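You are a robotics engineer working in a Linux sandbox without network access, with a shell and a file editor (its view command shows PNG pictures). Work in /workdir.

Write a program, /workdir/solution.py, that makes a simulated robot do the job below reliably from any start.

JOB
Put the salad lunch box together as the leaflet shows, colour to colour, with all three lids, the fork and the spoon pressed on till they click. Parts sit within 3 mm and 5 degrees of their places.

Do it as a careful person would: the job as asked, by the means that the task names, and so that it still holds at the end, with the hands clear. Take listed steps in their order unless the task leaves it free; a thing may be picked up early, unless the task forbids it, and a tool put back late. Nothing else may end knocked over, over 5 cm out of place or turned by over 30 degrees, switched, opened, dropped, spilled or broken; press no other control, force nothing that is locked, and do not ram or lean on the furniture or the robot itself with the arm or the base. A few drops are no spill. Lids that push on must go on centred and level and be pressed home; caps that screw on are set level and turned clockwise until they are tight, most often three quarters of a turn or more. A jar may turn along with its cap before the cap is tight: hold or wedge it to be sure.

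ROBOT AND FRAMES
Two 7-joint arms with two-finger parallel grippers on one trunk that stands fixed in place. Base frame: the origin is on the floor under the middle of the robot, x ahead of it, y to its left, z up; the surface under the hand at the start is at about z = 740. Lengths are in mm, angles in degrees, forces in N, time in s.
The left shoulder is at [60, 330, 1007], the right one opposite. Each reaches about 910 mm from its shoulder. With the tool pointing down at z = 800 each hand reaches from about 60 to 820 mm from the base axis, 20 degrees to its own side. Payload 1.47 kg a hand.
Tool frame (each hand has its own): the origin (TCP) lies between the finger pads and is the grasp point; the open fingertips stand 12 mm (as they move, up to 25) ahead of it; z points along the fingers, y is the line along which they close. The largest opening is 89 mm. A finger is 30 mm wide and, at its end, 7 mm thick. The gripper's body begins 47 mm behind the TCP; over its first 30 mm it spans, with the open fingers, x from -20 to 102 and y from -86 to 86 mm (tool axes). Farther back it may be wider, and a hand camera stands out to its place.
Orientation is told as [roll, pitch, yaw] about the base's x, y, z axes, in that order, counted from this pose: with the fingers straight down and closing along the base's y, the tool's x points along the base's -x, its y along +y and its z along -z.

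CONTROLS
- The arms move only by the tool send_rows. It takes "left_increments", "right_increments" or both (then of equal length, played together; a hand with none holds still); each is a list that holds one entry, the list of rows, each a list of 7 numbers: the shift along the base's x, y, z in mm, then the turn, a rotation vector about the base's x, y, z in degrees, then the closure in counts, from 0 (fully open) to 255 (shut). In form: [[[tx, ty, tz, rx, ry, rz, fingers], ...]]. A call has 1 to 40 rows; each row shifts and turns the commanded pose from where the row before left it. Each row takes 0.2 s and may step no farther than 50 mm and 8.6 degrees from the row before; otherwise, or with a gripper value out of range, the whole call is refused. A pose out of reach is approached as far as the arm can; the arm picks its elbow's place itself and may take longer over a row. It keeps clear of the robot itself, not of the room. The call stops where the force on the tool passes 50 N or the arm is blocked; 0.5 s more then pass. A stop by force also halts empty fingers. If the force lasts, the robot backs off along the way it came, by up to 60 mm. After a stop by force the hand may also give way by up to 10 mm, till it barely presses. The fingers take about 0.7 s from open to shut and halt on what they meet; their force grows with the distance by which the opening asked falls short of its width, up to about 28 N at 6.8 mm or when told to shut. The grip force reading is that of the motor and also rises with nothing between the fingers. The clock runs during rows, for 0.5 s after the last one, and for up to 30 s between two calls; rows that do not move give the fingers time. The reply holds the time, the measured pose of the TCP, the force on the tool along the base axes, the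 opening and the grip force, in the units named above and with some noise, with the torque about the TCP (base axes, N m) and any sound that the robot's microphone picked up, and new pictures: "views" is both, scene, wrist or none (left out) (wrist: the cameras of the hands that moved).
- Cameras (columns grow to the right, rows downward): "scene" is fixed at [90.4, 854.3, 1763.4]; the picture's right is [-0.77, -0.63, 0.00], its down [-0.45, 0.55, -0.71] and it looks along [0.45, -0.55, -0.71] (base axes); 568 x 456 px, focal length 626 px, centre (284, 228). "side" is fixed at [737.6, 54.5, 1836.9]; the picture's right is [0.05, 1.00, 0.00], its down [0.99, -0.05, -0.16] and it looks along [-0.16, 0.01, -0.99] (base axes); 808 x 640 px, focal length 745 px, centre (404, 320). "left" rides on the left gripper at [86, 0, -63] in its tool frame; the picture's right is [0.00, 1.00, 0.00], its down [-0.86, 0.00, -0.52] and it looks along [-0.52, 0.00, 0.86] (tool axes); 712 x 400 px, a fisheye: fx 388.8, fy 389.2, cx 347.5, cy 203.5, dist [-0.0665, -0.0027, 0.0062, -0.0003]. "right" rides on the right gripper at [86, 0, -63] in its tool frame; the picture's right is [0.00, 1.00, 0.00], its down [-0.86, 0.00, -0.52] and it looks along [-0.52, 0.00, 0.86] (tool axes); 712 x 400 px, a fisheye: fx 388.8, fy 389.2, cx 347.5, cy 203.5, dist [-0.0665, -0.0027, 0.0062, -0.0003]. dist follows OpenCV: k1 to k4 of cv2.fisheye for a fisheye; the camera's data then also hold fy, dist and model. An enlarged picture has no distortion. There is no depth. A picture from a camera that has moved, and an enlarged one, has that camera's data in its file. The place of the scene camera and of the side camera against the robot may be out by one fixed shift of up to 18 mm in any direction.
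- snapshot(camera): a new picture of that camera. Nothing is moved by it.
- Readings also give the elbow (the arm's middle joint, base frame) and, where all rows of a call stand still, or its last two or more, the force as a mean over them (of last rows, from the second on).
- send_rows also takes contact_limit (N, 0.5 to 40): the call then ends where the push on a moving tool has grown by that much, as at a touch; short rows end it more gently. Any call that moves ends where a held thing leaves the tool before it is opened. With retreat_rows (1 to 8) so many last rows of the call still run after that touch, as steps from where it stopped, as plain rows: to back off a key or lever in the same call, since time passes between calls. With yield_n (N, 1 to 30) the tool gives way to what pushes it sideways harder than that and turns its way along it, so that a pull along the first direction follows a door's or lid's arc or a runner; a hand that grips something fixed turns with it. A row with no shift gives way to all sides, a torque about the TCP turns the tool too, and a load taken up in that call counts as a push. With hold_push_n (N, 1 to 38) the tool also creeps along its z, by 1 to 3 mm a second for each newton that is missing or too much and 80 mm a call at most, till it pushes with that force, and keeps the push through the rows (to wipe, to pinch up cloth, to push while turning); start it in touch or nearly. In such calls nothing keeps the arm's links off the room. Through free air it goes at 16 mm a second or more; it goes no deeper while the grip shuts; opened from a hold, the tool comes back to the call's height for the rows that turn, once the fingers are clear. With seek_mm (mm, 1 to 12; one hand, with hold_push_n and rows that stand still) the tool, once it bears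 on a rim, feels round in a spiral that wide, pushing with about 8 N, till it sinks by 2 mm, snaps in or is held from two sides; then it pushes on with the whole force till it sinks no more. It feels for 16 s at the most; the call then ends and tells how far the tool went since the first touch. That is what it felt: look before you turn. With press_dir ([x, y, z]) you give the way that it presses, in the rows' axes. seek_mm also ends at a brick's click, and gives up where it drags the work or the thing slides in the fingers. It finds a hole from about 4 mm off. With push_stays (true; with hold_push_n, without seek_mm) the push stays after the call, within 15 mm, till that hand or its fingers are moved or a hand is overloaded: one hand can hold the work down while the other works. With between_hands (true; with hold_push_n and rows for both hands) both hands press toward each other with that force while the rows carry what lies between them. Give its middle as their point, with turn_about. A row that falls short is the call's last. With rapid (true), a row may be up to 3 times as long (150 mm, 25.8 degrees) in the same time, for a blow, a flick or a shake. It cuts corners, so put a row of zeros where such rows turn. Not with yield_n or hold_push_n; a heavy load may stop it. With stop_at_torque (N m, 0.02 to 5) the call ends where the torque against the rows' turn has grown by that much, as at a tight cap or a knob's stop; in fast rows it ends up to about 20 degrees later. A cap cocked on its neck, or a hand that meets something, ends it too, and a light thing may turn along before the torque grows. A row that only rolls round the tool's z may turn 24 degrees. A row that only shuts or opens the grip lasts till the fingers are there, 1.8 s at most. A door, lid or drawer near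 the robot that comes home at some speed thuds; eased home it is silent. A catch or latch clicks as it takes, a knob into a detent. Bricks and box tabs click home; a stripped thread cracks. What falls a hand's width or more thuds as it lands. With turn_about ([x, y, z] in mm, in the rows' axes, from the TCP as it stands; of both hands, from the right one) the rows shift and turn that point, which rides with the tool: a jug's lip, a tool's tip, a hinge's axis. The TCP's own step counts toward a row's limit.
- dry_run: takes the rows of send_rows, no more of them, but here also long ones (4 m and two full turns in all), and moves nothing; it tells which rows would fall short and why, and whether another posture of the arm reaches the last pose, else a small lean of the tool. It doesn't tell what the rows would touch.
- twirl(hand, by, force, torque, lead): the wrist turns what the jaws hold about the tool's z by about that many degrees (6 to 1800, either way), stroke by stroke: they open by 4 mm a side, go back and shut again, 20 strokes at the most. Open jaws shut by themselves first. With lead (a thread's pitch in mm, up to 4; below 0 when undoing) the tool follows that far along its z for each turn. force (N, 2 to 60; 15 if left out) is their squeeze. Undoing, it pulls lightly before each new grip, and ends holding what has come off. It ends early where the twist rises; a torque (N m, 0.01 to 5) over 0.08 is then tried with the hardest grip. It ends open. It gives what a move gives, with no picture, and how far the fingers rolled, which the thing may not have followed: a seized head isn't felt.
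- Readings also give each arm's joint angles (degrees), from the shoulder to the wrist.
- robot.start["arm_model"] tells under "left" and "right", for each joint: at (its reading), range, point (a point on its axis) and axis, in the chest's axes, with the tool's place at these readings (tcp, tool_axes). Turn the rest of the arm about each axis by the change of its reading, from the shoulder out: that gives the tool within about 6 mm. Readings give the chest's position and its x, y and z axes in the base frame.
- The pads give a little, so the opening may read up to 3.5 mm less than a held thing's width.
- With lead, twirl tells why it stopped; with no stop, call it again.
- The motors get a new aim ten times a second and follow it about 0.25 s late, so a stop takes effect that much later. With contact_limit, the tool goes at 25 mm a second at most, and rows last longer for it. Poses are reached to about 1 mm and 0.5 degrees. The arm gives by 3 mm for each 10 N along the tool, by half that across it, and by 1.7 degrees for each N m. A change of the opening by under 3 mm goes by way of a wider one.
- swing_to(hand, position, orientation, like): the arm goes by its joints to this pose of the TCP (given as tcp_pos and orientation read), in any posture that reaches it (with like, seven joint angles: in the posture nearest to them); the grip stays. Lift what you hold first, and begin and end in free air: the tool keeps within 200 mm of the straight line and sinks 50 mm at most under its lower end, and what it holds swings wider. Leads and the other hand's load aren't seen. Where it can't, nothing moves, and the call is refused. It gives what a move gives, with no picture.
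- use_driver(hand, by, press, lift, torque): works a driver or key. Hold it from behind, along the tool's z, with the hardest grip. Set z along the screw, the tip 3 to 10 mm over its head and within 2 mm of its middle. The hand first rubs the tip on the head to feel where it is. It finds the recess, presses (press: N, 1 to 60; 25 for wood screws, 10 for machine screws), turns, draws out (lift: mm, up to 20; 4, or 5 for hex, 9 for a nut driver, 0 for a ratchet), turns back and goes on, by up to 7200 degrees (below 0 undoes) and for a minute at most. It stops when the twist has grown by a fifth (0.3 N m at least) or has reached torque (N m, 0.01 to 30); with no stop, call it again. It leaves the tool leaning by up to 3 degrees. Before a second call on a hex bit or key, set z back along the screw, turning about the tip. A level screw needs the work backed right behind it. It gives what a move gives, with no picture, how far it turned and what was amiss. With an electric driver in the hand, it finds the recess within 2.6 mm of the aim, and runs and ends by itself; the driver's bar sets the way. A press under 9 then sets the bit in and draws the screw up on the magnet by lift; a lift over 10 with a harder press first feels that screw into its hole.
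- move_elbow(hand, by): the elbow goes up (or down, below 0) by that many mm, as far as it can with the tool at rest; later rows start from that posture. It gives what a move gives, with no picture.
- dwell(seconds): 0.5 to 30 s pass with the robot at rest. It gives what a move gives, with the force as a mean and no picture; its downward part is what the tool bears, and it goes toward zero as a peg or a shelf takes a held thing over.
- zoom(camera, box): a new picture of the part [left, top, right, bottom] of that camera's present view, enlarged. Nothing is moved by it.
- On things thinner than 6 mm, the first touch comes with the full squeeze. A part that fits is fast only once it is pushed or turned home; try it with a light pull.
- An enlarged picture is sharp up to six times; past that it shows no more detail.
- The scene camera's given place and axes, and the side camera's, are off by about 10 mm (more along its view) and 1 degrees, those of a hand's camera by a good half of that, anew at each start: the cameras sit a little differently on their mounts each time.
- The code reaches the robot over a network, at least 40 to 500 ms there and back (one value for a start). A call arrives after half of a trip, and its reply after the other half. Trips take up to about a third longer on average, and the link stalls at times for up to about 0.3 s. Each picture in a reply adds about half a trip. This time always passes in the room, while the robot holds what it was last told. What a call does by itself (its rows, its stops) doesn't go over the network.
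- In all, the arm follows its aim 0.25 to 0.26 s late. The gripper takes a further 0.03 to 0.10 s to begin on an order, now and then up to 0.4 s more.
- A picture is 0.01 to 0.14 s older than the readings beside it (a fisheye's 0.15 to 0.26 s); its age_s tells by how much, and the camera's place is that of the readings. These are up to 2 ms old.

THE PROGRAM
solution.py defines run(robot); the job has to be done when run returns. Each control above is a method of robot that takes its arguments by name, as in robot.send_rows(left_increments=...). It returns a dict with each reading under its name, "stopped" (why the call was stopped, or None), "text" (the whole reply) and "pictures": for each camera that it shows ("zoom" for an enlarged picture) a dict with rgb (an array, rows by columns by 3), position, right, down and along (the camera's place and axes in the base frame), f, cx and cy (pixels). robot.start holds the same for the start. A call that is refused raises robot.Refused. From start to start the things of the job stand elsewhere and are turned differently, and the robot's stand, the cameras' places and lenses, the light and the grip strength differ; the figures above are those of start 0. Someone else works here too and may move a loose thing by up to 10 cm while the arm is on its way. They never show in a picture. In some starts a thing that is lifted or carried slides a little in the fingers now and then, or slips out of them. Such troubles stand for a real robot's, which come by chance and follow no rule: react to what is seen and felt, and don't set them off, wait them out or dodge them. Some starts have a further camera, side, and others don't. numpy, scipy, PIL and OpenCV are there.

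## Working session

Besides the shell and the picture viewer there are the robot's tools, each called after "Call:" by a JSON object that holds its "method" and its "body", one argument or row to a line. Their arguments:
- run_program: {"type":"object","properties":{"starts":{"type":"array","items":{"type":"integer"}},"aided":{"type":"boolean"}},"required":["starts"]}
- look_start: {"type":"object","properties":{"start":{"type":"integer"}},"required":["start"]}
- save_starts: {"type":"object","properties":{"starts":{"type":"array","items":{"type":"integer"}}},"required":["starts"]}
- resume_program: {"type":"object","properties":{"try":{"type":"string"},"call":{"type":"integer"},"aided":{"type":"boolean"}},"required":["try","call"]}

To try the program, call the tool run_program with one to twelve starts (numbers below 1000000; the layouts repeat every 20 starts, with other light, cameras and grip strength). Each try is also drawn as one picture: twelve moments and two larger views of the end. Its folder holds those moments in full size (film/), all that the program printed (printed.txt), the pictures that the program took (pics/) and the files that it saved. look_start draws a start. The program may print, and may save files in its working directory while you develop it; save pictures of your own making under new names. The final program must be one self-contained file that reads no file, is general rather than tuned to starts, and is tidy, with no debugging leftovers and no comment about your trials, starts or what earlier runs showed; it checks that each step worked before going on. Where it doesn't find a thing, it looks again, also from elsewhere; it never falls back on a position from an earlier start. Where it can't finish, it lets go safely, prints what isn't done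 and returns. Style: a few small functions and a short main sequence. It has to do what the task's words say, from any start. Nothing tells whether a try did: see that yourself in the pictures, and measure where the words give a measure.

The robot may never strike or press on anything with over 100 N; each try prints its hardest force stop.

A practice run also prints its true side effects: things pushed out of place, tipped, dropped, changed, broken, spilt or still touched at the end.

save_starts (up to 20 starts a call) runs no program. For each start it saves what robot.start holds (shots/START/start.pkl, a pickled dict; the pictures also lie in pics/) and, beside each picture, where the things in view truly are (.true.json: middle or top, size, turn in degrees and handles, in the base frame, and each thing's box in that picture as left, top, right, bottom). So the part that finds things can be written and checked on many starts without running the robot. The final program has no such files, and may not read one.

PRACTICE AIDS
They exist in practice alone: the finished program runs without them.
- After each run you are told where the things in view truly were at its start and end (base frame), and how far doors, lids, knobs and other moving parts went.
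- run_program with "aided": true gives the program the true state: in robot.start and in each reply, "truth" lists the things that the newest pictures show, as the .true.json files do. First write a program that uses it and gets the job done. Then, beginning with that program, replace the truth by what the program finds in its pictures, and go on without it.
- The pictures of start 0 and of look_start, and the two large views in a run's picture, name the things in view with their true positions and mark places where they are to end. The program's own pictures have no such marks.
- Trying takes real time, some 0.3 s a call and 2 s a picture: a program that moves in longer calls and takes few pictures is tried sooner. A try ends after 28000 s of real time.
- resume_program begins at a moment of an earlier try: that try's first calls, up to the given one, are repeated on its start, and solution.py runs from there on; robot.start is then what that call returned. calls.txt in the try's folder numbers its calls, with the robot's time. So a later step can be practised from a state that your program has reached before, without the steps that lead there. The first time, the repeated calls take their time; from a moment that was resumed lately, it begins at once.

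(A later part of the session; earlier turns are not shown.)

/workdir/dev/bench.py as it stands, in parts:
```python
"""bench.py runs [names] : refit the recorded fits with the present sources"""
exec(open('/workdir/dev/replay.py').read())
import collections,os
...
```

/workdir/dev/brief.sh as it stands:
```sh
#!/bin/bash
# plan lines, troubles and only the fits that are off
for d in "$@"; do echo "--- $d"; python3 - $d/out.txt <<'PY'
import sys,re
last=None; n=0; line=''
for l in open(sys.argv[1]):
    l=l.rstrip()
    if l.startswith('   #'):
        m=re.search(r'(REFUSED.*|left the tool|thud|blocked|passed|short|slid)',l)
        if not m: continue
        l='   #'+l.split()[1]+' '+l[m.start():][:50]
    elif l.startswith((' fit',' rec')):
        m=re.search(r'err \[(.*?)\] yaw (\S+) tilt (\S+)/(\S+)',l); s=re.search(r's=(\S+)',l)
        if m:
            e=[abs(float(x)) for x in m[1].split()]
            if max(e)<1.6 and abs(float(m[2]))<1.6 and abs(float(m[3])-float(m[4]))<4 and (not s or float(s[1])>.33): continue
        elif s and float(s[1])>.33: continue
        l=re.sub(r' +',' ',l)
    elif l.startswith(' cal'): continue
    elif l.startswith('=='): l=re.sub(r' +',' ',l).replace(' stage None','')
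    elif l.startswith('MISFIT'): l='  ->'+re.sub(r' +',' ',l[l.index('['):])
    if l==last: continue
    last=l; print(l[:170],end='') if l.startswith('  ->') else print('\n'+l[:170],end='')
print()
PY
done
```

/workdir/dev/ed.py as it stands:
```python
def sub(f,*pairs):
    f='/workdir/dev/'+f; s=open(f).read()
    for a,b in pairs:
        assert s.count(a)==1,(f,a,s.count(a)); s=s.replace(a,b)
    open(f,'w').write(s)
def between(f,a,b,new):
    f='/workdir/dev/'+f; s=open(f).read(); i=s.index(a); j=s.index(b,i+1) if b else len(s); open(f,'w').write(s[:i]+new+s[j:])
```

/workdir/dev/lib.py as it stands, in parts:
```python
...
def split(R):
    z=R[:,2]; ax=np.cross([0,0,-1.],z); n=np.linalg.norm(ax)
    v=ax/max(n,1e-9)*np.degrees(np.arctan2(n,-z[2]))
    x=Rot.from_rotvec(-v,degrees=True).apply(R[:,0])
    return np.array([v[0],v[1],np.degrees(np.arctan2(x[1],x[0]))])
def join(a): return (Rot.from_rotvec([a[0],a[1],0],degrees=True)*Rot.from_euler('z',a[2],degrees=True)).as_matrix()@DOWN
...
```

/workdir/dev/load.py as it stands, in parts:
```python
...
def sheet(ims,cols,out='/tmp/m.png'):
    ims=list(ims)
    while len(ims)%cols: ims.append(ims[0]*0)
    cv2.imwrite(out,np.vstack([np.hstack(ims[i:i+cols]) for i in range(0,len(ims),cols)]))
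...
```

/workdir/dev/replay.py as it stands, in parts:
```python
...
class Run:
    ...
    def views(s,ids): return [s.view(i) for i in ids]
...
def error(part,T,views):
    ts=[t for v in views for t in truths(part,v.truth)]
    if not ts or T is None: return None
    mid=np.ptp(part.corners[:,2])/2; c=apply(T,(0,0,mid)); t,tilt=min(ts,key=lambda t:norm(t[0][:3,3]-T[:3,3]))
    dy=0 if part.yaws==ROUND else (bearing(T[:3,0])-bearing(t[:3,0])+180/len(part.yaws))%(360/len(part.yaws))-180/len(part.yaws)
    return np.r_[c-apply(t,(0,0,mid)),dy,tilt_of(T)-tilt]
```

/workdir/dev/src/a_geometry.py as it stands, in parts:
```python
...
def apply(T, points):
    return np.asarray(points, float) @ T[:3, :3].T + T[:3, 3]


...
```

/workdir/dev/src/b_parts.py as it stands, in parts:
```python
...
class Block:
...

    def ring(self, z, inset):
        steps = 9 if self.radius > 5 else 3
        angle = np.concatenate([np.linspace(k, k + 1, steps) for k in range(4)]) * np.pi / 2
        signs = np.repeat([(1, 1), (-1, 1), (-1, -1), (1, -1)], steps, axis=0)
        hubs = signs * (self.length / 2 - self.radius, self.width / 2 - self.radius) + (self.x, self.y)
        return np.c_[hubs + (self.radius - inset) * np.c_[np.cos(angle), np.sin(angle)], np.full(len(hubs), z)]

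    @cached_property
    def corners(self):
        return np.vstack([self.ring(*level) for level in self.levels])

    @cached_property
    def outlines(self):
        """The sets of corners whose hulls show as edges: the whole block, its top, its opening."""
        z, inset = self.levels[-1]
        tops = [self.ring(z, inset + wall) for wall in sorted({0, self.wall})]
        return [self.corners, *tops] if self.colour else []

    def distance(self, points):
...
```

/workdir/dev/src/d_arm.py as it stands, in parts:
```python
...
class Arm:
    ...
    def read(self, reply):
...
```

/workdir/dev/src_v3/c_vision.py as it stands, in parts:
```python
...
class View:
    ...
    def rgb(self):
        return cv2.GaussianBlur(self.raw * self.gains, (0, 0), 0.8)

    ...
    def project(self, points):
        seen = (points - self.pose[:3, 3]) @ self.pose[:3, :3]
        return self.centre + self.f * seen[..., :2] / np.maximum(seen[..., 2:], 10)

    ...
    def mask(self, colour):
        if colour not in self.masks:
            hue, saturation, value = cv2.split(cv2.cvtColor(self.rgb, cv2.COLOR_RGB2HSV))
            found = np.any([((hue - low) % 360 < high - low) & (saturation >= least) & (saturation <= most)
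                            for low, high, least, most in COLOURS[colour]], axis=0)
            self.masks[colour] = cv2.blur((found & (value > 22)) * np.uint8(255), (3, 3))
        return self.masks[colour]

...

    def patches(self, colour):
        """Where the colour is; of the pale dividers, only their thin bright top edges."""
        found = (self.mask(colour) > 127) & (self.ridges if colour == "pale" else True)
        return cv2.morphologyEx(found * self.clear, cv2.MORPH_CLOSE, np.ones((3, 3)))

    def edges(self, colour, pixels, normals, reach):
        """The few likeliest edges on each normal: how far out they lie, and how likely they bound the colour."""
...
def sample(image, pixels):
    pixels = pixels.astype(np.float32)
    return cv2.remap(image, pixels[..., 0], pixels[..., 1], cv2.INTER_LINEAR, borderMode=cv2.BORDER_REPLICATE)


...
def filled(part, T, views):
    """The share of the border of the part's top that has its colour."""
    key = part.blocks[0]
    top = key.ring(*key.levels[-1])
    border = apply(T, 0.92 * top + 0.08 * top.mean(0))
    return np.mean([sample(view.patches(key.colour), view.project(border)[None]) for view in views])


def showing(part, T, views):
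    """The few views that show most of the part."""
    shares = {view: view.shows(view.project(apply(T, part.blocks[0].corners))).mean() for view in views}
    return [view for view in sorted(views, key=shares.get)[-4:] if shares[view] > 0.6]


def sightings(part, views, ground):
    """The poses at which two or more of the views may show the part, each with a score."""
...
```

```bash
cd /workdir/dev; cat > odd.sh <<'E'
#!/bin/bash
# only what is out of the ordinary
./brief.sh "$@" | grep -v -E '^ rec0 tub|^ fit[0-9]+ tub .* s=0\.(2|3)|^== (freezer|drain|crouton pot|dressing pot).*->\[ ?[01]\.[0-9]? .* False$|^== .*->\[ ?[01]\.[0-9]? .* True$|^== push .* divider 4 \[0 0\]  ->\[np.float64\(-?0|^$|^ fit[0-9]+ fork .*s=0\.[3-9]|^ fit[0-9]+ long divider v\[[0-9]+\] .* err \[ ?-?0\.[0-9]? +-?[012]\.'
E
chmod +x odd.sh; ./odd.sh ../runs/017_start*
```

```text
--- ../runs/017_start45
 rec2 freezer pack [736. 249. 752. -6. 0. 78.] err [-0.9 0.1 -0.1] yaw 0.1 tilt 6.3/0 0.2s
== push freezer pack 5 [-34.6 -20. ]  ->[np.float64(-0.3)]
== drain grid left cost 12 lean 0 put [ 0. 0. 0. 180.]
 fit35 drain grid v[52, 53] s=0.38 d=[-2.2 -0.2 3.3 -0.2 -0.7 0. ] err [-0.4 2.7 -9. ] yaw 0.1 tilt 0.7/0
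 fit36 drain grid v[52, 53] s=0.31 d=[-4.6 -0. 0.5 -0. -1. 0. ] err [ -0.2 5.1 -17.7] yaw 0.1 tilt 1.0/0  ->[0.4 0.1 0.1] False
== crouton pot left cost 15 lean 30 put [ 0. 0. 0. -45.]
 fit45 crouton pot v[62, 63] s=0.28 d=[-0.4 -0.1 3.8 -0. 1. 0. ] err [-0.3 0. -8.2] yaw 0.0 tilt 1.2/0  ->[1. 0.3 0. ] False
== dressing pot right cost 4 lean 0 put [ 0. 0. 0. 45.]
 fit54 dressing pot v[72, 73] s=0.30 d=[-1.9 -0.1 7.4 0. -1.4 0. ] err [-2. -1.8 -4.8] yaw 0.0 tilt 1.6/1  ->[0.6 0.3 0. ] False
== long divider right cost 4 lean 0 put [0. 0. 0. 0.]
 fit79 long divider v[102, 103] s=0.42 d=[ 1.4 -0. 8.8 0. 0.2 0. ] err [ 0.8 0.4 -2.6] yaw 0.3 tilt 0.1/0
 fit80 long divider v[102, 103] s=0.27 d=[ 0.1 -0.1 1.6 0. 2. -0. ] err [ 0.2 0.3 -15.9] yaw 0.3 tilt 1.9/0
== short divider left cost 36 lean 30 put [ 12. 0. 0. 180.]
 fit87 short divider v[109, 110] s=0.36 d=[ 0.1 -0.2 1.9 0. 0.3 0.3] err [ 0.3 -0.2 -9.9] yaw 0.4 tilt 0.5/0
 fit88 short divider v[109, 110] s=0.31 d=[ 0. 0. -0.1 -0.1 0.4 -0. ] err [ 0.5 -0.1 -17.8] yaw 0.1 tilt 0.5/0
== box lid right cost 6 lean 10 put [0. 0. 0. 0.]
 fit95 box lid v[116, 117] s=0.16 d=[ 1.7 0.1 1.7 0. -4.6 0. ] err [ 0.3 -0.3 -10.9] yaw 0.2 tilt 4.6/0
== fork right cost 7 lean 0 put [0. 0. 0. 0.]
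--- ../runs/017_start46
 rec9 short divider [720. 478. 750. -2. -1. 90.] err [ 1.6 0.2 -2.2] yaw 0.1 tilt 2.4/0 0.2s
== freezer pack left cost 27 lean 10 put [ 4. 10. 0. 180.]
 fit17 freezer pack v[29, 30] s=0.38 d=[-1.4 0.1 3.5 0. 2. 0. ] err [ 0.1 1.5 -3. ] yaw 0.4 tilt 10.0/10  ->[ 0.3 -0. 0.3] False
== drain grid left cost 11 lean 0 put [ 0. 0. 0. 180.]
 fit35 drain grid v[49, 50] s=0.40 d=[-2.1 0.2 3.9 0.2 -0.5 -0.1] err [ 0.3 1.3 -8.6] yaw -0.0 tilt 0.2/0  ->[1.2 0.1 0.1] False
== crouton pot left cost 16 lean 20 put [ 0. 0. 0. -30.]
 fit44 crouton pot v[59, 60] s=0.30 d=[-1.1 -0.1 5.3 0. -1. 0. ] err [-1.7 0.2 -6.2] yaw 0.0 tilt 1.0/1  ->[0.7 0.4 0. ] False
== dressing pot left cost 31 lean 10 put [ 0. 0. 0. -135.]
 fit53 dressing pot v[69, 70] s=0.09 d=[-1.2 0.2 -0. 0. -0.1 -0. ] err [ 0.7 -0. -13. ] yaw 0.0 tilt 0.2/1  ->[1.1 0.5 0. ] False
 rec73 long divider [729. -49. 752. -4. 0. 180.] err [-0.1 -0.2 -0.1] yaw 179.8 tilt 3.7/4 0.4s
== set down long divider right lean 10 [ 488. -138. 740. 0. 0. -0.]
== long divider left cost 46 lean 10 put [0. 0. 0. 0.]
 fit77 long divider v[102] s=0.80 d=[-0. -0.6 0. 0. 0. 0. ] err [-2.3 0.1 0.7] yaw -0.6 tilt 0.0/7
 fit78 long divider v[103] s=0.46 d=[ 0. -0.1 0. 0.1 -0. -0.1] err [-2.3 0.3 0.7] yaw -0.7 tilt 0.2/7
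 fit80 long divider v[104, 105] s=0.40 d=[-2.4 -0.3 1.2 -0. 3.2 -0.3] err [ 1.6 -0.7 -4.9] yaw -0.5 tilt 3.2/7
 fit81 long divider v[104, 105] s=0.37 d=[ 0.1 -0.3 3.6 -0. 0.3 -0.3] err [ 2.7 -0.7 -8.5] yaw -0.5 tilt 0.3/7
 fit82 long divider v[104, 105] s=0.30 d=[ 6.1 -0.3 4.2 -0. -4. -0.3] err [ 6.9 -0.7 -13.8] yaw -0.5 tilt 3.9/7
== short divider left cost 34 lean 20 put [ 12. 0. 0. 180.]
 fit89 short divider v[111, 112] s=0.45 d=[ 0.8 0. 3.2 -0. -1.2 0.5] err [-0.1 0.4 -5.4] yaw 0.7 tilt 1.5/1
 fit90 short divider v[111, 112] s=0.32 d=[ 2.4 0.1 2.7 -0. -3.7 0.3] err [ -0.1 -0. -11.9] yaw 0.5 tilt 4.0/1
== set down box lid right lean 30 [ 409. -238. 740. 0. 0. -90.]
== box lid right cost 49 lean 50 put [0. 0. 0. 0.]
 fit100 box lid v[123, 124] s=0.21 d=[ 2.8 0.1 1.2 -0. -4.5 0.1] err [ 0.2 -2. -10.7] yaw 0.2 tilt 4.5/0
== spoon left cost 32 lean 10 put [1. 8. 0. 0.]  ->[0.2 0.6 0.1] False
--- ../runs/017_start47
== drain grid left cost 12 lean 0 put [ 0. 0. 0. 180.]
 fit34 drain grid v[49, 50] s=0.39 d=[-2. 0.1 2.1 0.1 -0.1 0. ] err [-0.3 2.1 -9.7] yaw 0.2 tilt 0.1/0
 fit35 drain grid v[49, 50] s=0.31 d=[-3. -0. 1.8 0. -2.2 0. ] err [ -0.4 3.5 -16.1] yaw 0.2 tilt 2.2/0  ->[0.4 0.5 0.2] False
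== crouton pot left cost 13 lean 20 put [ 0. 0. 0. -30.]
 fit44 crouton pot v[59, 60] s=0.30 d=[-1.7 -0. 4. 0. -1. -0. ] err [-1. 0.2 -7.4] yaw 0.0 tilt 1.3/0  ->[0.6 0.5 0. ] False
== dressing pot left cost 8 lean 0 put [ 0. 0. 0. -45.]
 fit53 dressing pot v[69, 70] s=0.28 d=[-4.5 0.1 6.4 -0. -0.3 -0. ] err [-2.6 2.4 -5.1] yaw 0.0 tilt 0.3/0  ->[1. 0.2 0. ] False
== long divider right cost 18 lean 30 put [0. 0. 0. 0.]
 fit78 long divider v[99, 100] s=0.43 d=[ 1.3 -0.1 8. -0.2 -0.3 0. ] err [ 0.7 0.2 -3.9] yaw 0.2 tilt 0.2/0
 fit79 long divider v[99, 100] s=0.22 d=[ 0.6 -0.1 -2.8 0.2 0.9 -0.2] err [ 0.6 -0. -20.6] yaw 0.0 tilt 1.1/0
 rec81 short divider [713. 477. 752. 4. 0. 90.] err [-2. -0.2 0.1] yaw -0.0 tilt 4.3/0 0.2s
== short divider left cost 34 lean 20 put [ 12. 0. 0. 180.]
 fit86 short divider v[106, 107] s=0.38 d=[-0.5 -0.1 5.2 -0.1 0.2 0.2] err [ 0.2 0.4 -6. ] yaw 0.3 tilt 0.1/0
 fit87 short divider v[106, 107] s=0.28 d=[-1.5 0.1 -0.7 -0.3 -0.7 0.2] err [ 0.5 1.8 -17.9] yaw 0.2 tilt 0.8/0
== box lid right cost 44 lean 60 put [0. 0. 0. 0.]
 fit94 box lid v[113, 114] s=0.24 d=[-0.5 0.1 6.1 0. -0.4 0.1] err [ 0.3 0.4 -5.9] yaw 0.3 tilt 0.4/1
== spoon left cost 32 lean 10 put [1. 8. 0. 0.]  ->[0.2 0.5 0.2] False
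 rec108 fork [529. 150. 758. -1. 0. -90.] err [-0.2 0.6 -1.6] yaw 0.2 tilt 1.1/0 0.3s
== fork left cost 8 lean 0 put [0. 0. 0. 0.]
--- ../runs/017_start51
 rec11 spoon [ 529. -131. 758. -0. -1. -90.] err [-0.5 -0.1 -1.7] yaw 0.1 tilt 1.3/0 0.2s
== push freezer pack 5 [-10.4 -38.6]  ->[np.float64(-0.3)]
== drain grid left cost 18 lean 20 put [ 0. 0. 0. 180.]
 fit36 drain grid v[52, 53] s=0.41 d=[ 0.8 0.1 0.2 0. -1.4 0. ] err [ 0.7 -0.9 -13.3] yaw 0.2 tilt 1.3/1  ->[0.1 0.5 0.3] False
== crouton pot right cost 16 lean 20 put [ 0. 0. 0. 45.]
 fit45 crouton pot v[62, 63] s=0.27 d=[-1.9 0.1 4. -0. -1.1 0. ] err [-1.7 -1.6 -7.6] yaw 0.0 tilt 0.8/1  ->[1.3 0.8 0. ] False
== dressing pot left cost 12 lean 20 put [ 0. 0. 0. -30.]
 fit54 dressing pot v[72, 73] s=0.27 d=[ 1.4 -0. 6.9 0. -2.5 0. ] err [-0.7 -0.4 -5.2] yaw 0.0 tilt 2.5/1  ->[1. 0.3 0. ] False
== long divider right cost 10 lean 20 put [0. 0. 0. 0.]
 fit77 long divider v[102, 103] s=0.55 d=[ 2.5 0.2 0.1 -0. 0.2 -0.2] err [ 1.7 -0.2 0.2] yaw 0.0 tilt 0.4/0
 fit78 long divider v[102, 103] s=0.56 d=[ 2.5 0.2 6.1 -0. 0.2 -0.2] err [ 1.7 -0.2 0.2] yaw 0.0 tilt 0.4/0
 fit79 long divider v[102, 103] s=0.41 d=[ 2.3 0.1 8.7 -0. 0.2 -0.1] err [ 1.5 -0.3 -3.1] yaw 0.1 tilt 0.3/0
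 fit80 long divider v[102, 103] s=0.25 d=[ 1.9 0. 4.6 -0. 1.1 -0.1] err [ 1.6 -0.3 -13.2] yaw 0.1 tilt 1.2/0
== short divider left cost 45 lean 40 put [ 12. 0. 0. 180.]
   #483 thud
the short divider is not in the hand
 rec85 short divider [713. 384. 752. 0. -0. 90.] err [-2.3 -0.1 -0.3] yaw 0.0 tilt 0.5/3 0.2s
== short divider left cost 45 lean 40 put [ 12. 0. 0. 180.]
 fit86 short divider v[112] s=0.68 d=[ 0. 0.3 -0. -0. -0. 0. ] err [-2.5 -0.1 -0.3] yaw 0.1 tilt 0.0/3
 fit87 short divider v[113] s=0.65 d=[ 0. -0.4 -0.1 -0.6 -0. -0. ] err [-2.4 -0.1 -0.4] yaw 0.1 tilt 0.6/3
 fit90 short divider v[114, 115] s=0.43 d=[ 1.8 -0.2 7.5 -0.3 -2.1 0. ] err [-0.3 -0.1 -3.1] yaw 0.1 tilt 1.9/1
 fit91 short divider v[114, 115] s=0.32 d=[ 1.3 -0.3 4.4 -0.1 0.3 -0. ] err [ -0.4 -0.7 -12.2] yaw 0.0 tilt 0.6/1
== set down box lid right lean 0 [ 408. -388. 739. 0. 0. -90.]
== box lid right cost 27 lean 40 put [0. 0. 0. 0.]
 fit101 box lid v[126, 127] s=0.14 d=[-2.8 -0. -0.3 -0. -0.3 -0. ] err [ -0.2 2.6 -12.8] yaw -0.3 tilt 0.1/1
 fit104 tub v[128, 129, 130] s=0.19 d=[-0.2 0.2 0. 0. 0. -0. ] err [-0.1 0.4 -0.5] yaw -0.2 tilt 0.0/0  ->[0.1 0.6 0. ] True
== spoon left cost 41 lean 30 put [1. 8. 0. 0.]  ->[ 0.3 -0.1 0. ] False
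== fork left cost 11 lean 10 put [0. 0. 0. 0.]
--- ../runs/017_start54
== push freezer pack 5 [-20. 34.6]  ->[np.float64(0.1)]
== drain grid left cost 6 lean 0 put [ 0. 0. 0. 180.]
 fit35 drain grid v[52, 53] s=0.43 d=[-1.7 0.1 4. -0. -0.3 0.1] err [ 0.4 2.5 -7.6] yaw 0.3 tilt 0.2/0
 fit36 drain grid v[52, 53] s=0.28 d=[-4.3 0. 0.2 0.1 0.2 0.1] err [ 0.3 5. -17.4] yaw 0.3 tilt 0.6/0  ->[0.6 0.1 0. ] False
== crouton pot left cost 19 lean 10 put [ 0. 0. 0. -135.]
 fit45 crouton pot v[62, 63] s=0.10 d=[-1.4 -0. -3.5 -0. 0.5 0. ] err [ 0.8 1.2 -15.7] yaw 0.0 tilt 0.5/1  ->[0.1 0.4 0. ] False
== dressing pot right cost 8 lean 10 put [ 0. 0. 0. 45.]
 fit54 dressing pot v[72, 73] s=0.28 d=[-2.1 0.1 6.5 -0. -1.1 -0. ] err [-2.3 -1.2 -5.7] yaw 0.0 tilt 1.0/0  ->[ 1. -0. 0.] False
== long divider left cost 13 lean 10 put [0. 0. 0. 0.]
 fit79 long divider v[102, 103] s=0.23 d=[-0.4 0.1 2.2 -0. 0.3 -0.1] err [ 0.6 0.4 -9.6] yaw 0.3 tilt 0.5/0
 fit80 long divider v[102, 103] s=0.24 d=[-0.8 0.1 -2.5 -0. -0.2 -0.1] err [ -0.2 0.4 -20.3] yaw 0.2 tilt 0.2/0
== short divider left cost 25 lean 0 put [ 15. 0. 0. 180.]
 fit87 short divider v[109, 110] s=0.37 d=[ 3.2 0.1 3.6 0.1 -6.5 -0.1] err [ 0.3 -0.4 -8. ] yaw -0.3 tilt 6.3/0
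 fit88 short divider v[109, 110] s=0.21 d=[-1.7 -0. 1.1 0.1 1.4 0.1] err [ 0.2 0.9 -16.3] yaw -0.1 tilt 1.6/0
== box lid right cost 29 lean 40 put [0. 0. 0. 0.]
 fit95 box lid v[116, 117] s=0.21 d=[ 2.5 -0.1 5.6 -0.1 -1.6 0. ] err [-0.2 -1.9 -6.4] yaw 0.2 tilt 1.3/0
 fit98 tub v[118, 119, 120] s=0.19 d=[ 0. 0.3 0. -0. 0. -0. ] err [-0.7 0.6 -0.2] yaw 0.4 tilt 0.0/0  ->[0.4 0.6 0.1] True
== spoon left cost 18 lean 0 put [0. 0. 0. 0.]
 fit103 spoon v[126, 127] s=0.45 d=[1.6 0.3 4. 0. 2.6 0.1] err [ 0.4 -1.5 -2.6] yaw -0.2 tilt 2.5/1
 fit104 box lid v[126, 127] s=0.32 d=[ 0.5 0.7 0. -0. -0. 0.5] err [0.1 0.2 0.4] yaw 0.0 tilt 0.0/0  ->[ 0.2 -0.3 0.2] True
 rec107 fork [478. 200. 758. -1. 1. -90.] err [-0.6 -0.3 -1.6] yaw 0.1 tilt 1.7/0 0.2s
== fork left cost 8 lean 0 put [0. 0. 0. 0.]
--- ../runs/017_start59
== push freezer pack 5 [ 0. 40.]  ->[np.float64(0.2)]
== drain grid left cost 7 lean 0 put [ 0. 0. 0. 180.]
 fit35 drain grid v[52, 53] s=0.41 d=[-2.2 0. 4.1 0.1 -0.2 -0.1] err [ 0.6 2.2 -7.3] yaw 0.1 tilt 0.1/0
 fit36 drain grid v[52, 53] s=0.29 d=[-4.1 0. 2.4 0.2 -0.6 -0.1] err [ 0.6 4.2 -15. ] yaw 0.1 tilt 0.5/0  ->[1.3 0.3 0.1] False
== crouton pot left cost 10 lean 20 put [ 0. 0. 0. -45.]
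 fit45 crouton pot v[62, 63] s=0.28 d=[-0.9 0. 5.8 -0. -1.3 0. ] err [-1.4 1.7 -6.1] yaw 0.0 tilt 1.6/0  ->[0.7 0.5 0. ] False
== set down dressing pot right lean 60 [420. 212. 740. 0. 0. 60.]
== dressing pot left cost 12 lean 0 put [ 0. 0. 0. -45.]
 fit57 dressing pot v[77, 78] s=0.21 d=[-3.2 0. 5.3 -0.1 -2.5 0. ] err [-2.9 3. -6. ] yaw 0.0 tilt 2.6/0  ->[1.1 0.1 0. ] False
== long divider right cost 8 lean 10 put [0. 0. 0. 0.]
 fit85 long divider v[109, 110] s=0.27 d=[-0.3 0.4 2. 0. 2.4 0.4] err [ 0.4 0.7 -9.9] yaw 0.4 tilt 2.4/1
 fit86 long divider v[109, 110] s=0.23 d=[-0.3 0.5 0.7 -0. 0.4 0.4] err [ -0.4 0.8 -17.2] yaw 0.4 tilt 0.4/1
 fit91 long divider v[111, 112] s=0.22 d=[-0.2 0.2 1.3 0. -0.2 0. ] err [ -0.2 -0.4 -16.1] yaw 0.1 tilt 0.5/1
== short divider left cost 28 lean 10 put [ 12. 0. 0. 180.]
 fit98 short divider v[118, 119] s=0.36 d=[-2.9 -0.1 1.7 0. -0.8 -0.2] err [-0.1 3.1 -9.8] yaw -0.2 tilt 0.8/0
 fit99 short divider v[118, 119] s=0.30 d=[-4.1 0.5 2.9 0. -1.5 0.4] err [ 0.4 4.6 -14.5] yaw 0.5 tilt 1.5/0
== box lid right cost 14 lean 20 put [0. 0. 0. 0.]
 fit106 box lid v[125, 126] s=0.16 d=[ 0.4 0.2 -2.2 0.1 -0.7 -0. ] err [ -0. 0.1 -14.7] yaw 0.0 tilt 0.7/0
== spoon left cost 23 lean 10 put [0. 4. 0. 0.]
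 fit113 spoon v[135, 136] s=0.41 d=[ 0.2 0. -1.7 0. -2.4 0.2] err [ 0.6 -0.4 -2.5] yaw 0.1 tilt 4.9/4
 fit114 spoon v[135, 136] s=0.39 d=[ 0.1 0.2 3.5 -0. -1.8 0.1] err [ 0.5 -0.3 -3.3] yaw 0.1 tilt 4.6/4  ->[ 0.2 -0.8 0. ] True
== fork left cost 8 lean 0 put [0. 0. 0. 0.]
```

```bash
cd /workdir/dev; f=../runs/017_start46/out.txt; grep -E 'rec[0-9]+ long' $f; n=$(grep -n 'rec73 long' $f | cut -d: -f1); sed -n "$((n)),$((n+22))p" $f | cut -c1-150;  f=../runs/017_start51/out.txt; n=$(grep -n '== short divider' $f | head -1| cut -d: -f1); sed -n "$((n+6)),$((n+18))p" $f | cut -c1-240
```

```text
 rec8 long divider [729. -48. 752.   3.  -0.  -0.] err [-0.1  0.1  0.4] yaw -0.1 tilt 3.2/3 0.4s
 rec73 long divider [729. -49. 752.  -4.   0. 180.] err [-0.1 -0.2 -0.1] yaw 179.8 tilt 3.7/4 0.4s
 rec76 long divider [ 484. -144.  750.    1.    7.  179.] err [-0.6 -0.8  0.8] yaw -0.6 tilt 7.3/7 0.4s
 rec73 long divider [729. -49. 752.  -4.   0. 180.] err [-0.1 -0.2 -0.1] yaw 179.8 tilt 3.7/4 0.4s
   # 399 send l 706.4 [728.9, 41.6, 1003.5] [21.4, 21.4, 158.4] F [0.06, -0.2, -0.01] M [-0.02, 0.02, 0.0] w 88.6 0.1 q [6, 40, 18, 65, 13, 58, -12]  
   # 400 swin l 709.6 [546.6, 509.3, 1052.6] [-1.1, 79.9, 113.2] F [1.0, 0.0, 1.0] M [-0.02, -0.02, 0.0] w 88.6 0.1 q [-57, 24, 11, 98, 66, 101, -126]
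   # 401 send l 710.8 [546.8, 509.0, 1052.4] [-0.6, 79.9, 113.7] F [0.02, -0.39, 0.2] M [0.0, 0.02, -0.02] w 88.6 0.0 q [-57, 24, 11, 98, 66, 101, -12
   # 402 send r 711.8 [548.3, -288.5, 1053.2] [-0.9, 79.8, -115.1] F [0.25, 0.01, -0.05] M [-0.04, 0.01, 0.0] w 88.7 0.1 q [-18, 0, -6, 129, 82, 83, -
   # 403 swin r 714.9 [726.7, -47.7, 939.3] [-0.3, -9.8, 0.1] F [0.0, -0.2, -0.3] M [-0.02, -0.02, -0.01] w 88.7 0.1 q [15, 52, 21, 48, -22, 74, -148]
   # 404 send r 716.1 [726.5, -48.0, 939.7] [-0.2, -9.8, 0.0] F [0.15, 0.24, -0.24] M [-0.01, 0.01, -0.01] w 88.7 0.0 q [15, 52, 21, 48, -22, 73, -148
 fit74 long divider v[97] s=0.63 d=[ 0.   0.4  0.  -0.  -0.  -0.1] err [-0.2 -1.5 -0.1] yaw 179.8 tilt 0.0/4
   # 406 send r 718.4 [727.2, -47.7, 940.0] [-0.1, -10.2, 0.0] F [-0.05, -0.08, 0.02] M [-0.02, 0.0, -0.01] w 30.9 0.0 q [15, 52, 21, 49, -22, 73, -14
   # 407 send r 719.8 [726.2, -49.4, 913.6] [0.2, -9.5, -0.5] F [0.3, 0.04, -0.03] M [0.03, 0.0, -0.02] w 30.9 0.0 q [14, 52, 21, 53, -22, 69, -147]  
   # 408 send r 724.3 [728.5, -48.2, 837.6] [-0.1, -10.1, 0.0] F [0.08, -0.15, 0.07] M [0.0, 0.01, -0.02] w 30.9 0.1 q [13, 55, 20, 60, -24, 59, -146]
 fit75 long divider v[98] s=0.55 d=[ 0.  -0.1  0.  -0.  -0.1  0.1] err [-0.2 -1.4 -0.1] yaw 179.8 tilt 0.1/4
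   # 410 send r 726.4 [727.1, -47.4, 835.7] [-0.1, -10.1, 0.0] F [0.11, 0.1, -0.39] M [-0.01, 0.0, 0.0] w 30.9 0.0 q [13, 55, 20, 61, -24, 59, -145]  
   # 411 send r 727.8 [726.5, -49.2, 834.8] [0.1, -10.0, -0.3] F [-0.24, 0.46, -0.1] M [-0.01, -0.03, 0.03] w 30.9 0.0 q [13, 55, 20, 61, -24, 58, -14
   # 412 send r 729.2 [727.0, -47.7, 834.8] [0.1, -10.0, -0.3] F [0.0, -0.01, 0.19] M [0.03, 0.0, -0.01] w 30.9 0.1 q [13, 55, 20, 61, -24, 58, -145] 
   # 413 send r 732.5 [726.6, -48.3, 806.9] [0.1, -10.0, -0.3] F [-0.13, -0.46, -0.01] M [0.02, 0.0, 0.02] w 30.9 0.0 q [13, 57, 20, 62, -24, 55, -144
   # 414 send r 734.1 [726.9, -50.4, 806.3] [-0.4, -9.5, -0.1] F [0.01, -2.05, 0.26] M [-0.13, 0.0, 0.15] w 9.1 28.3 q [13, 58, 19, 61, -24, 56, -145]
   # 415 send r 736.7 [727.0, -48.1, 915.4] [-0.1, -9.5, -0.3] F [1.1, -1.0, -0.2] M [0.0, 0.02, -0.01] w 9.1 28.0 q [14, 53, 21, 52, -22, 70, -148]  
== set down long divider right lean 10 [ 488. -138.  740.    0.    0.   -0.]
   # 416 send r 743.5 [490.9, -142.9, 915.3] [-0.2, -10.3, -179.5] F [-0.44, -0.24, -0.27] M [-0.03, -0.03, 0.02] w 8.7 27.2 q [24, 10, -2, 112, 5, 68
   # 417 send r 748.9 [491.0, -140.9, 814.5] [0.1, -10.2, -179.9] F [-0.19, 0.04, -0.19] M [0.01, 0.05, -0.01] w 8.7 27.9 q [24, 19, -2, 118, 5, 53, 1
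   # 418 send r 750.3 [490.0, -141.0, 814.3] [0.1, -10.2, 179.6] F [-0.26, -0.01, -0.31] M [0.01, 0.02, 0.02] w 8.7 27.9 q [24, 19, -2, 118, 5, 53, 19
   # 419 send r 752.3 [489.8, -140.3, 806.1] [-0.1, -9.7, 179.6] F [0.3, 1.1, 0.9] M [0.03, -0.03, 0.01] w 8.7 28.4 q [24, 20, -2, 119, 6, 51, 19] {'c
   # 476 send l 763.0 [716.6, 370.7, 915.2] [-0.6, 39.9, -90.0] F [0.02, -0.31, -0.51] M [0.05, -0.02, -0.01] w 25.2 0.1 q [20, 47, -18, 65, -27, 76, 105]  
   # 477 send l 767.3 [715.6, 367.9, 838.5] [-0.7, 39.9, -90.5] F [-0.04, -0.43, -0.11] M [-0.02, -0.04, -0.02] w 25.2 0.0 q [20, 52, -18, 70, -27, 69, 110] {'contact_limit': 5} 
 fit84 short divider v[108] s=0.80 d=[ 0.   0.4 -0.   0.1 -0.  -0. ] err [-0.6 -0.5  0. ] yaw 0.1 tilt 0.8/0
   # 479 send l 769.0 [717.7, 371.2, 836.2] [-1.4, 40.2, -91.0] F [-0.2, 0.03, 0.1] M [0.01, 0.06, 0.01] w 25.2 0.0 q [20, 53, -18, 68, -27, 69, 109]  
   # 480 send l 770.2 [717.0, 369.5, 836.0] [-0.9, 40.0, -90.7] F [-0.12, -0.04, -0.08] M [0.01, 0.0, -0.01] w 25.2 0.1 q [20, 53, -18, 69, -27, 69, 110]  
   # 481 send l 773.2 [717.8, 369.2, 807.9] [-0.9, 40.0, -90.2] F [-0.05, 0.14, 0.01] M [-0.02, 0.0, 0.01] w 25.2 0.0 q [20, 56, -18, 68, -27, 67, 111] {'contact_limit': 4} 
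   # 482 send l 774.6 [717.8, 369.2, 808.1] [-0.9, 40.0, -90.2] F [-0.32, -0.3, 0.16] M [-0.01, -0.01, -0.03] w 2.8 24.7 q [20, 56, -18, 68, -27, 67, 111]  
   # 483 send l 777.0 [717.1, 369.2, 916.7] [-0.9, 40.0, -90.2] F [0.1, -0.1, 1.4] M [0.03, 0.04, 0.01] w 0.0 21.2 q [20, 48, -19, 64, -26, 77, 105]  heard: thud
   # 484 send l 778.3 [717.1, 369.2, 916.7] [-0.9, 40.0, -90.2] F [-0.17, -0.23, -0.04] M [0.03, -0.02, 0.01] w 6.1 0.0 q [20, 48, -19, 64, -26, 77, 105]  
   # 485 send l 779.9 [716.8, 370.1, 939.9] [-0.9, 40.0, -90.2] F [-0.2, -0.5, 0.1] M [-0.03, 0.03, 0.03] w 6.1 0.1 q [20, 47, -19, 62, -26, 79, 103]  
the short divider is not in the hand
   # 486 send l 781.2 [716.8, 370.0, 939.7] [-0.9, 40.0, -90.2] F [-0.4, -0.3, 0.2] M [0.01, 0.01, 0.01] w 6.1 0.1 q [20, 47, -19, 62, -26, 79, 103]  
   # 487 swin l 783.6 [597.8, 368.3, 991.7] [-0.1, 40.9, -175.9] F [-1.1, 0.8, 0.3] M [-0.03, 0.01, 0.0] w 6.1 0.0 q [42, -10, -49, 138, -30, 8, 23]  
```

```bash
cd /workdir/dev; cat > slides.py <<'E'
exec(open('/workdir/dev/replay.py').read())
for d in sys.argv[1:]:
    n=d.rstrip('/').split('/')[-1]
    try: r=Run(n)
    except Exception: continue
    class V: pass
    last=None; o=[]; cnt=0
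    for k,f in enumerate(r.rec['fits']):
        if f['T'] is not None and tuple(f['spread'])==(3, 0.3, 3, 0.3, 3, 0.3) and len(f['views'])==2 and f['views']!=last:
            vs=[]; last=f['views']; cnt+=1
            for i in f['views']:
                v=V(); v.truth=r.rec['views'][i]['truth']; vs.append(v)
            p=PARTS[f['name']]; e=error(p,f['T'],vs)
            if e is not None and abs(e).max()>2: o.append(f"{f['name']} {e.round(1)}")
    print(n,cnt,re.sub(' +',' ','; '.join(o)))
E
python3 slides.py ../runs/01[4-7]*; cat > tmpa.py <<'E'
exec(open('/workdir/dev/replay.py').read())
p=PARTS['long divider']
for d in sorted(glob.glob('/workdir/runs/01[5-7]*')):
  r=Run(d.split('/')[-1]); o=[]
  for k,f in enumerate(r.rec['fits']):
    if f['T'] is None and f['name']==p.name and f['F'] is not None:
        vs=r.views(f['views']); S=[(s,error(p,T,vs)) for s,T in sightings(p,vs,752)]
        S=[(s,e) for s,e in S if e is not None and norm(e[:3])<15]
        o.append((len(vs),round(max([float(s) for s,e in S if abs(e[3])<90]+[0]),2),round(max([float(s) for s,e in S if abs(e[3])>90]+[0]),2)))
  print(d[-11:],o)
E
python3 tmpa.py
```

```text
014_start2 17 
014_start25 1 
014_start29 13 freezer pack [-0. 0.7 3.7 0.4 -1.2]; short divider [-0.3 4.3 -0.3 -0.7 0.4]; short divider [-0.3 3.6 -0.2 -0.6 -0.9]; short divider [ 0.3 4.2 -1. -0.7 -0.8]
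014_start31 1 
014_start39 1 
014_start6 14 short divider [-0.1 1.5 5. 0.2 -1.9]; box lid [0. 0.2 2.4 0.1 0.1]
015_start2 12 long divider [ 7.2 -0.1 -0.4 1. -0.6]
015_start21 13 box lid [ 0.3 0.8 3.8 -0.2 0.3]
015_start25 12 fork [ 0.3 -0.2 -2.7 0.1 -1. ]
015_start31 8 freezer pack [-0.1 -0.5 2.3 0.1 0.1]; long divider [ 4.1 -0.4 -0.3 0.8 -0.9]
015_start33 13 
015_start39 4 
016_start47 8 long divider [-0.8 -0.2 14.6 0.2 0.2]
016_start49 13 
016_start50 13 long divider [-1.2 -0.3 -3.8 -0. 0.1]
016_start54 11 
016_start58 12 
016_start59 1 
017_start45 12 
017_start46 12 drain grid [ 0.2 -0.9 5.5 0.1 0.3]; long divider [ 2.5 -0.4 -0. -0.2 -7. ]; short divider [-0.1 0.6 3.4 0.3 -0.7]
017_start47 12 fork [ 0. -0.7 -2.2 0.2 -0.8]
017_start51 12 drain grid [ 0.6 -0.5 4.6 0.2 -0.9]; spoon [-0.3 -0.6 4.5 -1.1 -2.9]
017_start54 12 fork [ 0.3 0.1 -2.1 0.1 -0.9]
017_start59 14 
/015_start2 [(12, 0.53, 0.46), (3, 0.58, 0.52)]
015_start21 [(12, 0.54, 0.53), (3, 0.57, 0.51)]
015_start25 [(12, 0.54, 0.5), (3, 0.6, 0.54)]
015_start31 [(12, 0.51, 0.45), (3, 0.53, 0.48)]
015_start33 [(12, 0.63, 0.56), (3, 0.56, 0.51)]
015_start39 [(12, 0.61, 0.55)]
016_start47 [(12, 0.61, 0.57), (3, 0.55, 0.51)]
016_start49 [(12, 0.5, 0.43), (3, 0.57, 0.52)]
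016_start50 [(12, 0.57, 0.52), (3, 0.43, 0.39)]
016_start54 [(12, 0.62, 0.57), (3, 0.54, 0.5)]
016_start58 [(12, 0.57, 0.51), (3, 0.59, 0.53)]
016_start59 [(12, 0.59, 0.54)]
017_start45 [(12, 0.62, 0.56), (3, 0.58, 0.52)]
017_start46 [(12, 0.58, 0.54), (3, 0.5, 0.46), (3, 0.57, 0.53)]
017_start47 [(12, 0.61, 0.57), (3, 0.55, 0.5)]
017_start51 [(12, 0.46, 0.37), (3, 0.53, 0.47)]
017_start54 [(12, 0.62, 0.58), (3, 0.55, 0.5)]
017_start59 [(12, 0.6, 0.54), (3, 0.57, 0.52)]
```

```bash
cd /workdir/dev; cat evalrec.py; cat > margins.py <<'E'
exec(open('/workdir/dev/replay.py').read())
import os; exec(os.environ.get('X',''))
for name in sys.argv[1].split(','):
 p=PARTS[name]; O=[]
 for d in sorted(glob.glob('/workdir/runs/'+sys.argv[2])):
  r=Run(d.split('/')[-1])
  for k,f in enumerate(r.rec['fits']):
    if f['T'] is None and f['name']==p.name and f['F'] is not None:
        vs=r.views(f['views']); S=[(s,error(p,T,vs)) for s,T in sightings(p,vs,752)]
        S=[(s,e) for s,e in S if e is not None and norm(e[:3])<25]
        O.append((max([float(s) for s,e in S if abs(e[3])<90]+[0]),max([float(s) for s,e in S if abs(e[3])>90]+[0])))
 O=np.array(O); print(name,len(O),'right min',np.sort(O[:,0])[:4],'margins',np.sort(O[:,0]-O[:,1])[:8],'median',np.median(O[:,0]-O[:,1]).round(2))
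E
python3 margins.py 'box lid,spoon,fork' '01[67]*' & X='
def filled(part, T, views):
    shares = []
    for block in filter(lambda block: block.colour, part.blocks):
        top = block.ring(*block.levels[-1])
        border = apply(T, 0.92 * top + 0.08 * top.mean(0))
        shares.append(np.mean([sample(view.patches(block.colour), view.project(border)[None]) for view in views]))
    return (shares[0] + np.mean(shares)) / 2
' python3 margins.py 'long divider,box lid,spoon,fork' '01[67]*' > /tmp/o2; wait; cat /tmp/o2
```

```text
exec(open('/workdir/dev/replay.py').read())
import resource
names=sys.argv[2].split(',') if len(sys.argv)>2 else None
oldfit=fit; LOG=[]
def fit(part,T,views,spread,**k):
    F,s=oldfit(part,T,views,spread,**k); LOG.append((F,s*(.4+.6*filled(part,F,views)))); return F,s
for n in sys.argv[1].split(','):
  r=Run(f'013_start{n}'); allv=r.views(range(12))
  for name,p in PARTS.items():
    if name=='tub' or names and not any(k in name for k in names): continue
    o=f"{name:14s}{n}"
    for ids in (range(12),r.rec['inspect'][name]):
        vs=r.views(ids); LOG.clear(); t=time.time(); F=p.pose=recognise(p,vs,751.5,[PARTS['long divider']]*(name=='short divider'),least=.1)
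        if F is None: o+=' | none'+' '*45; continue
        s=[s for T,s in LOG if T is F][0]
        other=max([s for T,s in LOG if apply(T,p.corners)[:,2].min()>732 and (norm(error(p,T,allv+vs)[:3])>15 or abs(error(p,T,allv+vs)[3:]).max()>30)]+[0])
        o+=f" | {s:.2f} ({other:.2f}) "+' '.join(f"{x:5.1f}" for x in error(p,F,allv+vs))+f" {time.time()-t:4.1f}s"
    print(o,flush=True)
print(resource.getrusage(0).ru_maxrss//1024,'MB')
box lid 27 right min [0.51 0.52 0.54 0.54] margins [0.41 0.42 0.43 0.44 0.44 0.44 0.45 0.45] median 0.47
spoon 21 right min [0.58 0.63 0.63 0.64] margins [0.29 0.33 0.33 0.33 0.36 0.36 0.38 0.38] median 0.39
fork 21 right min [0.45 0.45 0.46 0.48] margins [0.21 0.24 0.27 0.27 0.27 0.28 0.28 0.29] median 0.31
long divider 24 right min [0.44 0.48 0.5  0.5 ] margins [0.08 0.09 0.09 0.09 0.1  0.1  0.1  0.1 ] median 0.1
box lid 27 right min [0.42 0.45 0.46 0.47] margins [0.34 0.36 0.37 0.38 0.38 0.38 0.39 0.4 ] median 0.42
spoon 21 right min [0.59 0.64 0.64 0.65] margins [0.33 0.37 0.38 0.38 0.39 0.39 0.41 0.41] median 0.42
fork 21 right min [0.42 0.43 0.43 0.45] margins [0.22 0.24 0.25 0.26 0.26 0.26 0.26 0.27] median 0.29
```

```bash
cd /workdir/dev; cat > tmpa.py <<'E'
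from ed import *
between('src/c_vision.py','def filled(','def showing(','''def filled(part, T, views):
    """The share of the borders of the part's tops that has their colours."""
    return np.mean([sample(view.patches(block.colour), view.project(apply(T, block.top(1.2)))[None]).mean()
                    for view in views for block in part.blocks if block.colour])


''')
sub('src/c_vision.py',('''    def patches(self, colour):
        """Where the colour is; of the pale dividers, only their thin bright top edges."""
        found = (self.mask(colour) > 127) & (self.ridges if colour == "pale" else True)
''','''    def patches(self, colour):
        """Where the colour is; of the pale dividers, only their thin bright top edges."""
        found = (self.mask(colour) > 127) & (self.ridges if colour == "pale" else True)
'''))
sub('src/b_parts.py',('''        z, inset = self.levels[-1]
        tops = [self.ring(z, inset + wall) for wall in sorted({0, self.wall})]
        return [self.corners, *tops] if self.colour else []
''','''        return [self.corners, *map(self.top, sorted({0, self.wall}))] if self.colour else []
'''),('''    @cached_property
    def corners(self):
        return np.vstack([self.ring(*level)''','''    def top(self, inward):
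        return self.ring(self.levels[-1][0], self.levels[-1][1] + inward)

    @cached_property
    def corners(self):
        return np.vstack([self.ring(*level)'''))
E
python3 tmpa.py; grep -n -A4 'def filled' src/c_vision.py; python3 margins.py 'long divider,box lid,spoon,fork' '01[67]*' > /tmp/o2 &
python3 - <<'E'
exec(open('/workdir/dev/replay.py').read())
r=Run('015_start31'); ims=[]
ks=[(k,f['views']) for k,f in enumerate(r.rec['fits']) if f['name']=='short divider' and f['F'] is None]
print(ks[:6])
for i in ks[0][1]+ks[3][1][1:4]:
    v=r.view(i); t=[t for t in v.truth if t['name']=='short divider']
    ims.append(cv2.resize(np.clip(v.rgb[...,::-1],0,255).astype(np.uint8),(480,480),interpolation=cv2.INTER_AREA))
    if t:
        c=np.array(t[0]['centre']); hsv=cv2.cvtColor(v.rgb,cv2.COLOR_RGB2HSV)
        print(t[0],[sample(hsv,v.project(c+np.array([d]))[None]).round(2) for d in ((0,0,0),(-70,0,0),(0,70,0))])
sheet(ims,3)
E
wait; cat /tmp/o2
```

```text
195:def filled(part, T, views):
196-    """The share of the borders of the part's tops that has their colours."""
197-    return np.mean([sample(view.patches(block.colour), view.project(apply(T, block.top(1.2)))[None]).mean()
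198-                    for view in views for block in part.blocks if block.colour])
199-
[(73, [112, 113, 114]), (74, [112, 113, 114]), (75, [112, 113, 114]), (76, [115, 116, 117, 118, 119, 120, 121, 122, 123, 124, 125, 126]), (77, [115, 116, 117, 118, 119, 120, 121, 122, 123, 124, 125, 126]), (78, [115, 116, 117, 118, 119, 120, 121, 122, 123, 124, 125, 126])]
{'name': 'short divider', 'centre': [663.0, 288.0, 753.0], 'size': [3.0, 78.0, 52.0], 'yaw': 152.0, 'tilt': 90, 'foot_top_z': [752.0, 755.0]} [array([[[ 50.54,   0.05, 249.67]]], dtype=float32), array([[[ 32.82,   0.57, 152.78]]], dtype=float32), array([[[ 35.77,   0.55, 197.11]]], dtype=float32)]
{'name': 'short divider', 'centre': [663.0, 288.0, 753.0], 'size': [3.0, 78.0, 52.0], 'yaw': 152.0, 'tilt': 90, 'foot_top_z': [752.0, 755.0]} [array([[[ 46.72,   0.07, 246.19]]], dtype=float32), array([[[ 35.24,   0.55, 199.45]]], dtype=float32), array([[[ 35.29,   0.56, 196.21]]], dtype=float32)]
{'name': 'short divider', 'centre': [663.0, 288.0, 753.0], 'size': [3.0, 78.0, 52.0], 'yaw': 152.0, 'tilt': 90, 'foot_top_z': [752.0, 755.0]} [array([[[ 47.19,   0.04, 259.18]]], dtype=float32), array([[[ 34.95,   0.54, 206.74]]], dtype=float32), array([[[ 34.71,   0.53, 192.73]]], dtype=float32)]
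{'name': 'short divider', 'centre': [663.0, 288.0, 753.0], 'size': [3.0, 78.0, 52.0], 'yaw': 152.0, 'tilt': 90, 'foot_top_z': [752.0, 755.0]} [array([[[ 47.98,   0.06, 255.7 ]]], dtype=float32), array([[[ 35.04,   0.54, 205.59]]], dtype=float32), array([[[ 34.97,   0.55, 203.66]]], dtype=float32)]
{'name': 'short divider', 'centre': [663.0, 288.0, 753.0], 'size': [3.0, 78.0, 52.0], 'yaw': 152.0, 'tilt': 90, 'foot_top_z': [752.0, 755.0]} [array([[[ 46.3 ,   0.06, 257.16]]], dtype=float32), array([[[ 34.17,   0.53, 208.46]]], dtype=float32), array([[[ 35.3 ,   0.55, 206.73]]], dtype=float32)]
{'name': 'short divider', 'centre': [663.0, 288.0, 753.0], 'size': [3.0, 78.0, 52.0], 'yaw': 152.0, 'tilt': 90, 'foot_top_z': [752.0, 755.0]} [array([[[ 57.52,   0.01, 252.76]]], dtype=float32), array([[[ 32.24,   0.63, 119.46]]], dtype=float32), array([[[ 34.2 ,   0.55, 180.24]]], dtype=float32)]
long divider 24 right min [0.44 0.48 0.49 0.5 ] margins [0.16 0.16 0.17 0.17 0.17 0.17 0.18 0.18] median 0.18
box lid 27 right min [0.35 0.41 0.42 0.42] margins [0.3  0.35 0.36 0.36 0.37 0.37 0.38 0.39] median 0.41
spoon 21 right min [0.6  0.65 0.65 0.65] margins [0.38 0.42 0.42 0.42 0.43 0.43 0.44 0.44] median 0.45
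fork 21 right min [0.38 0.38 0.39 0.4 ] margins [0.22 0.22 0.22 0.22 0.24 0.24 0.24 0.25] median 0.25
```

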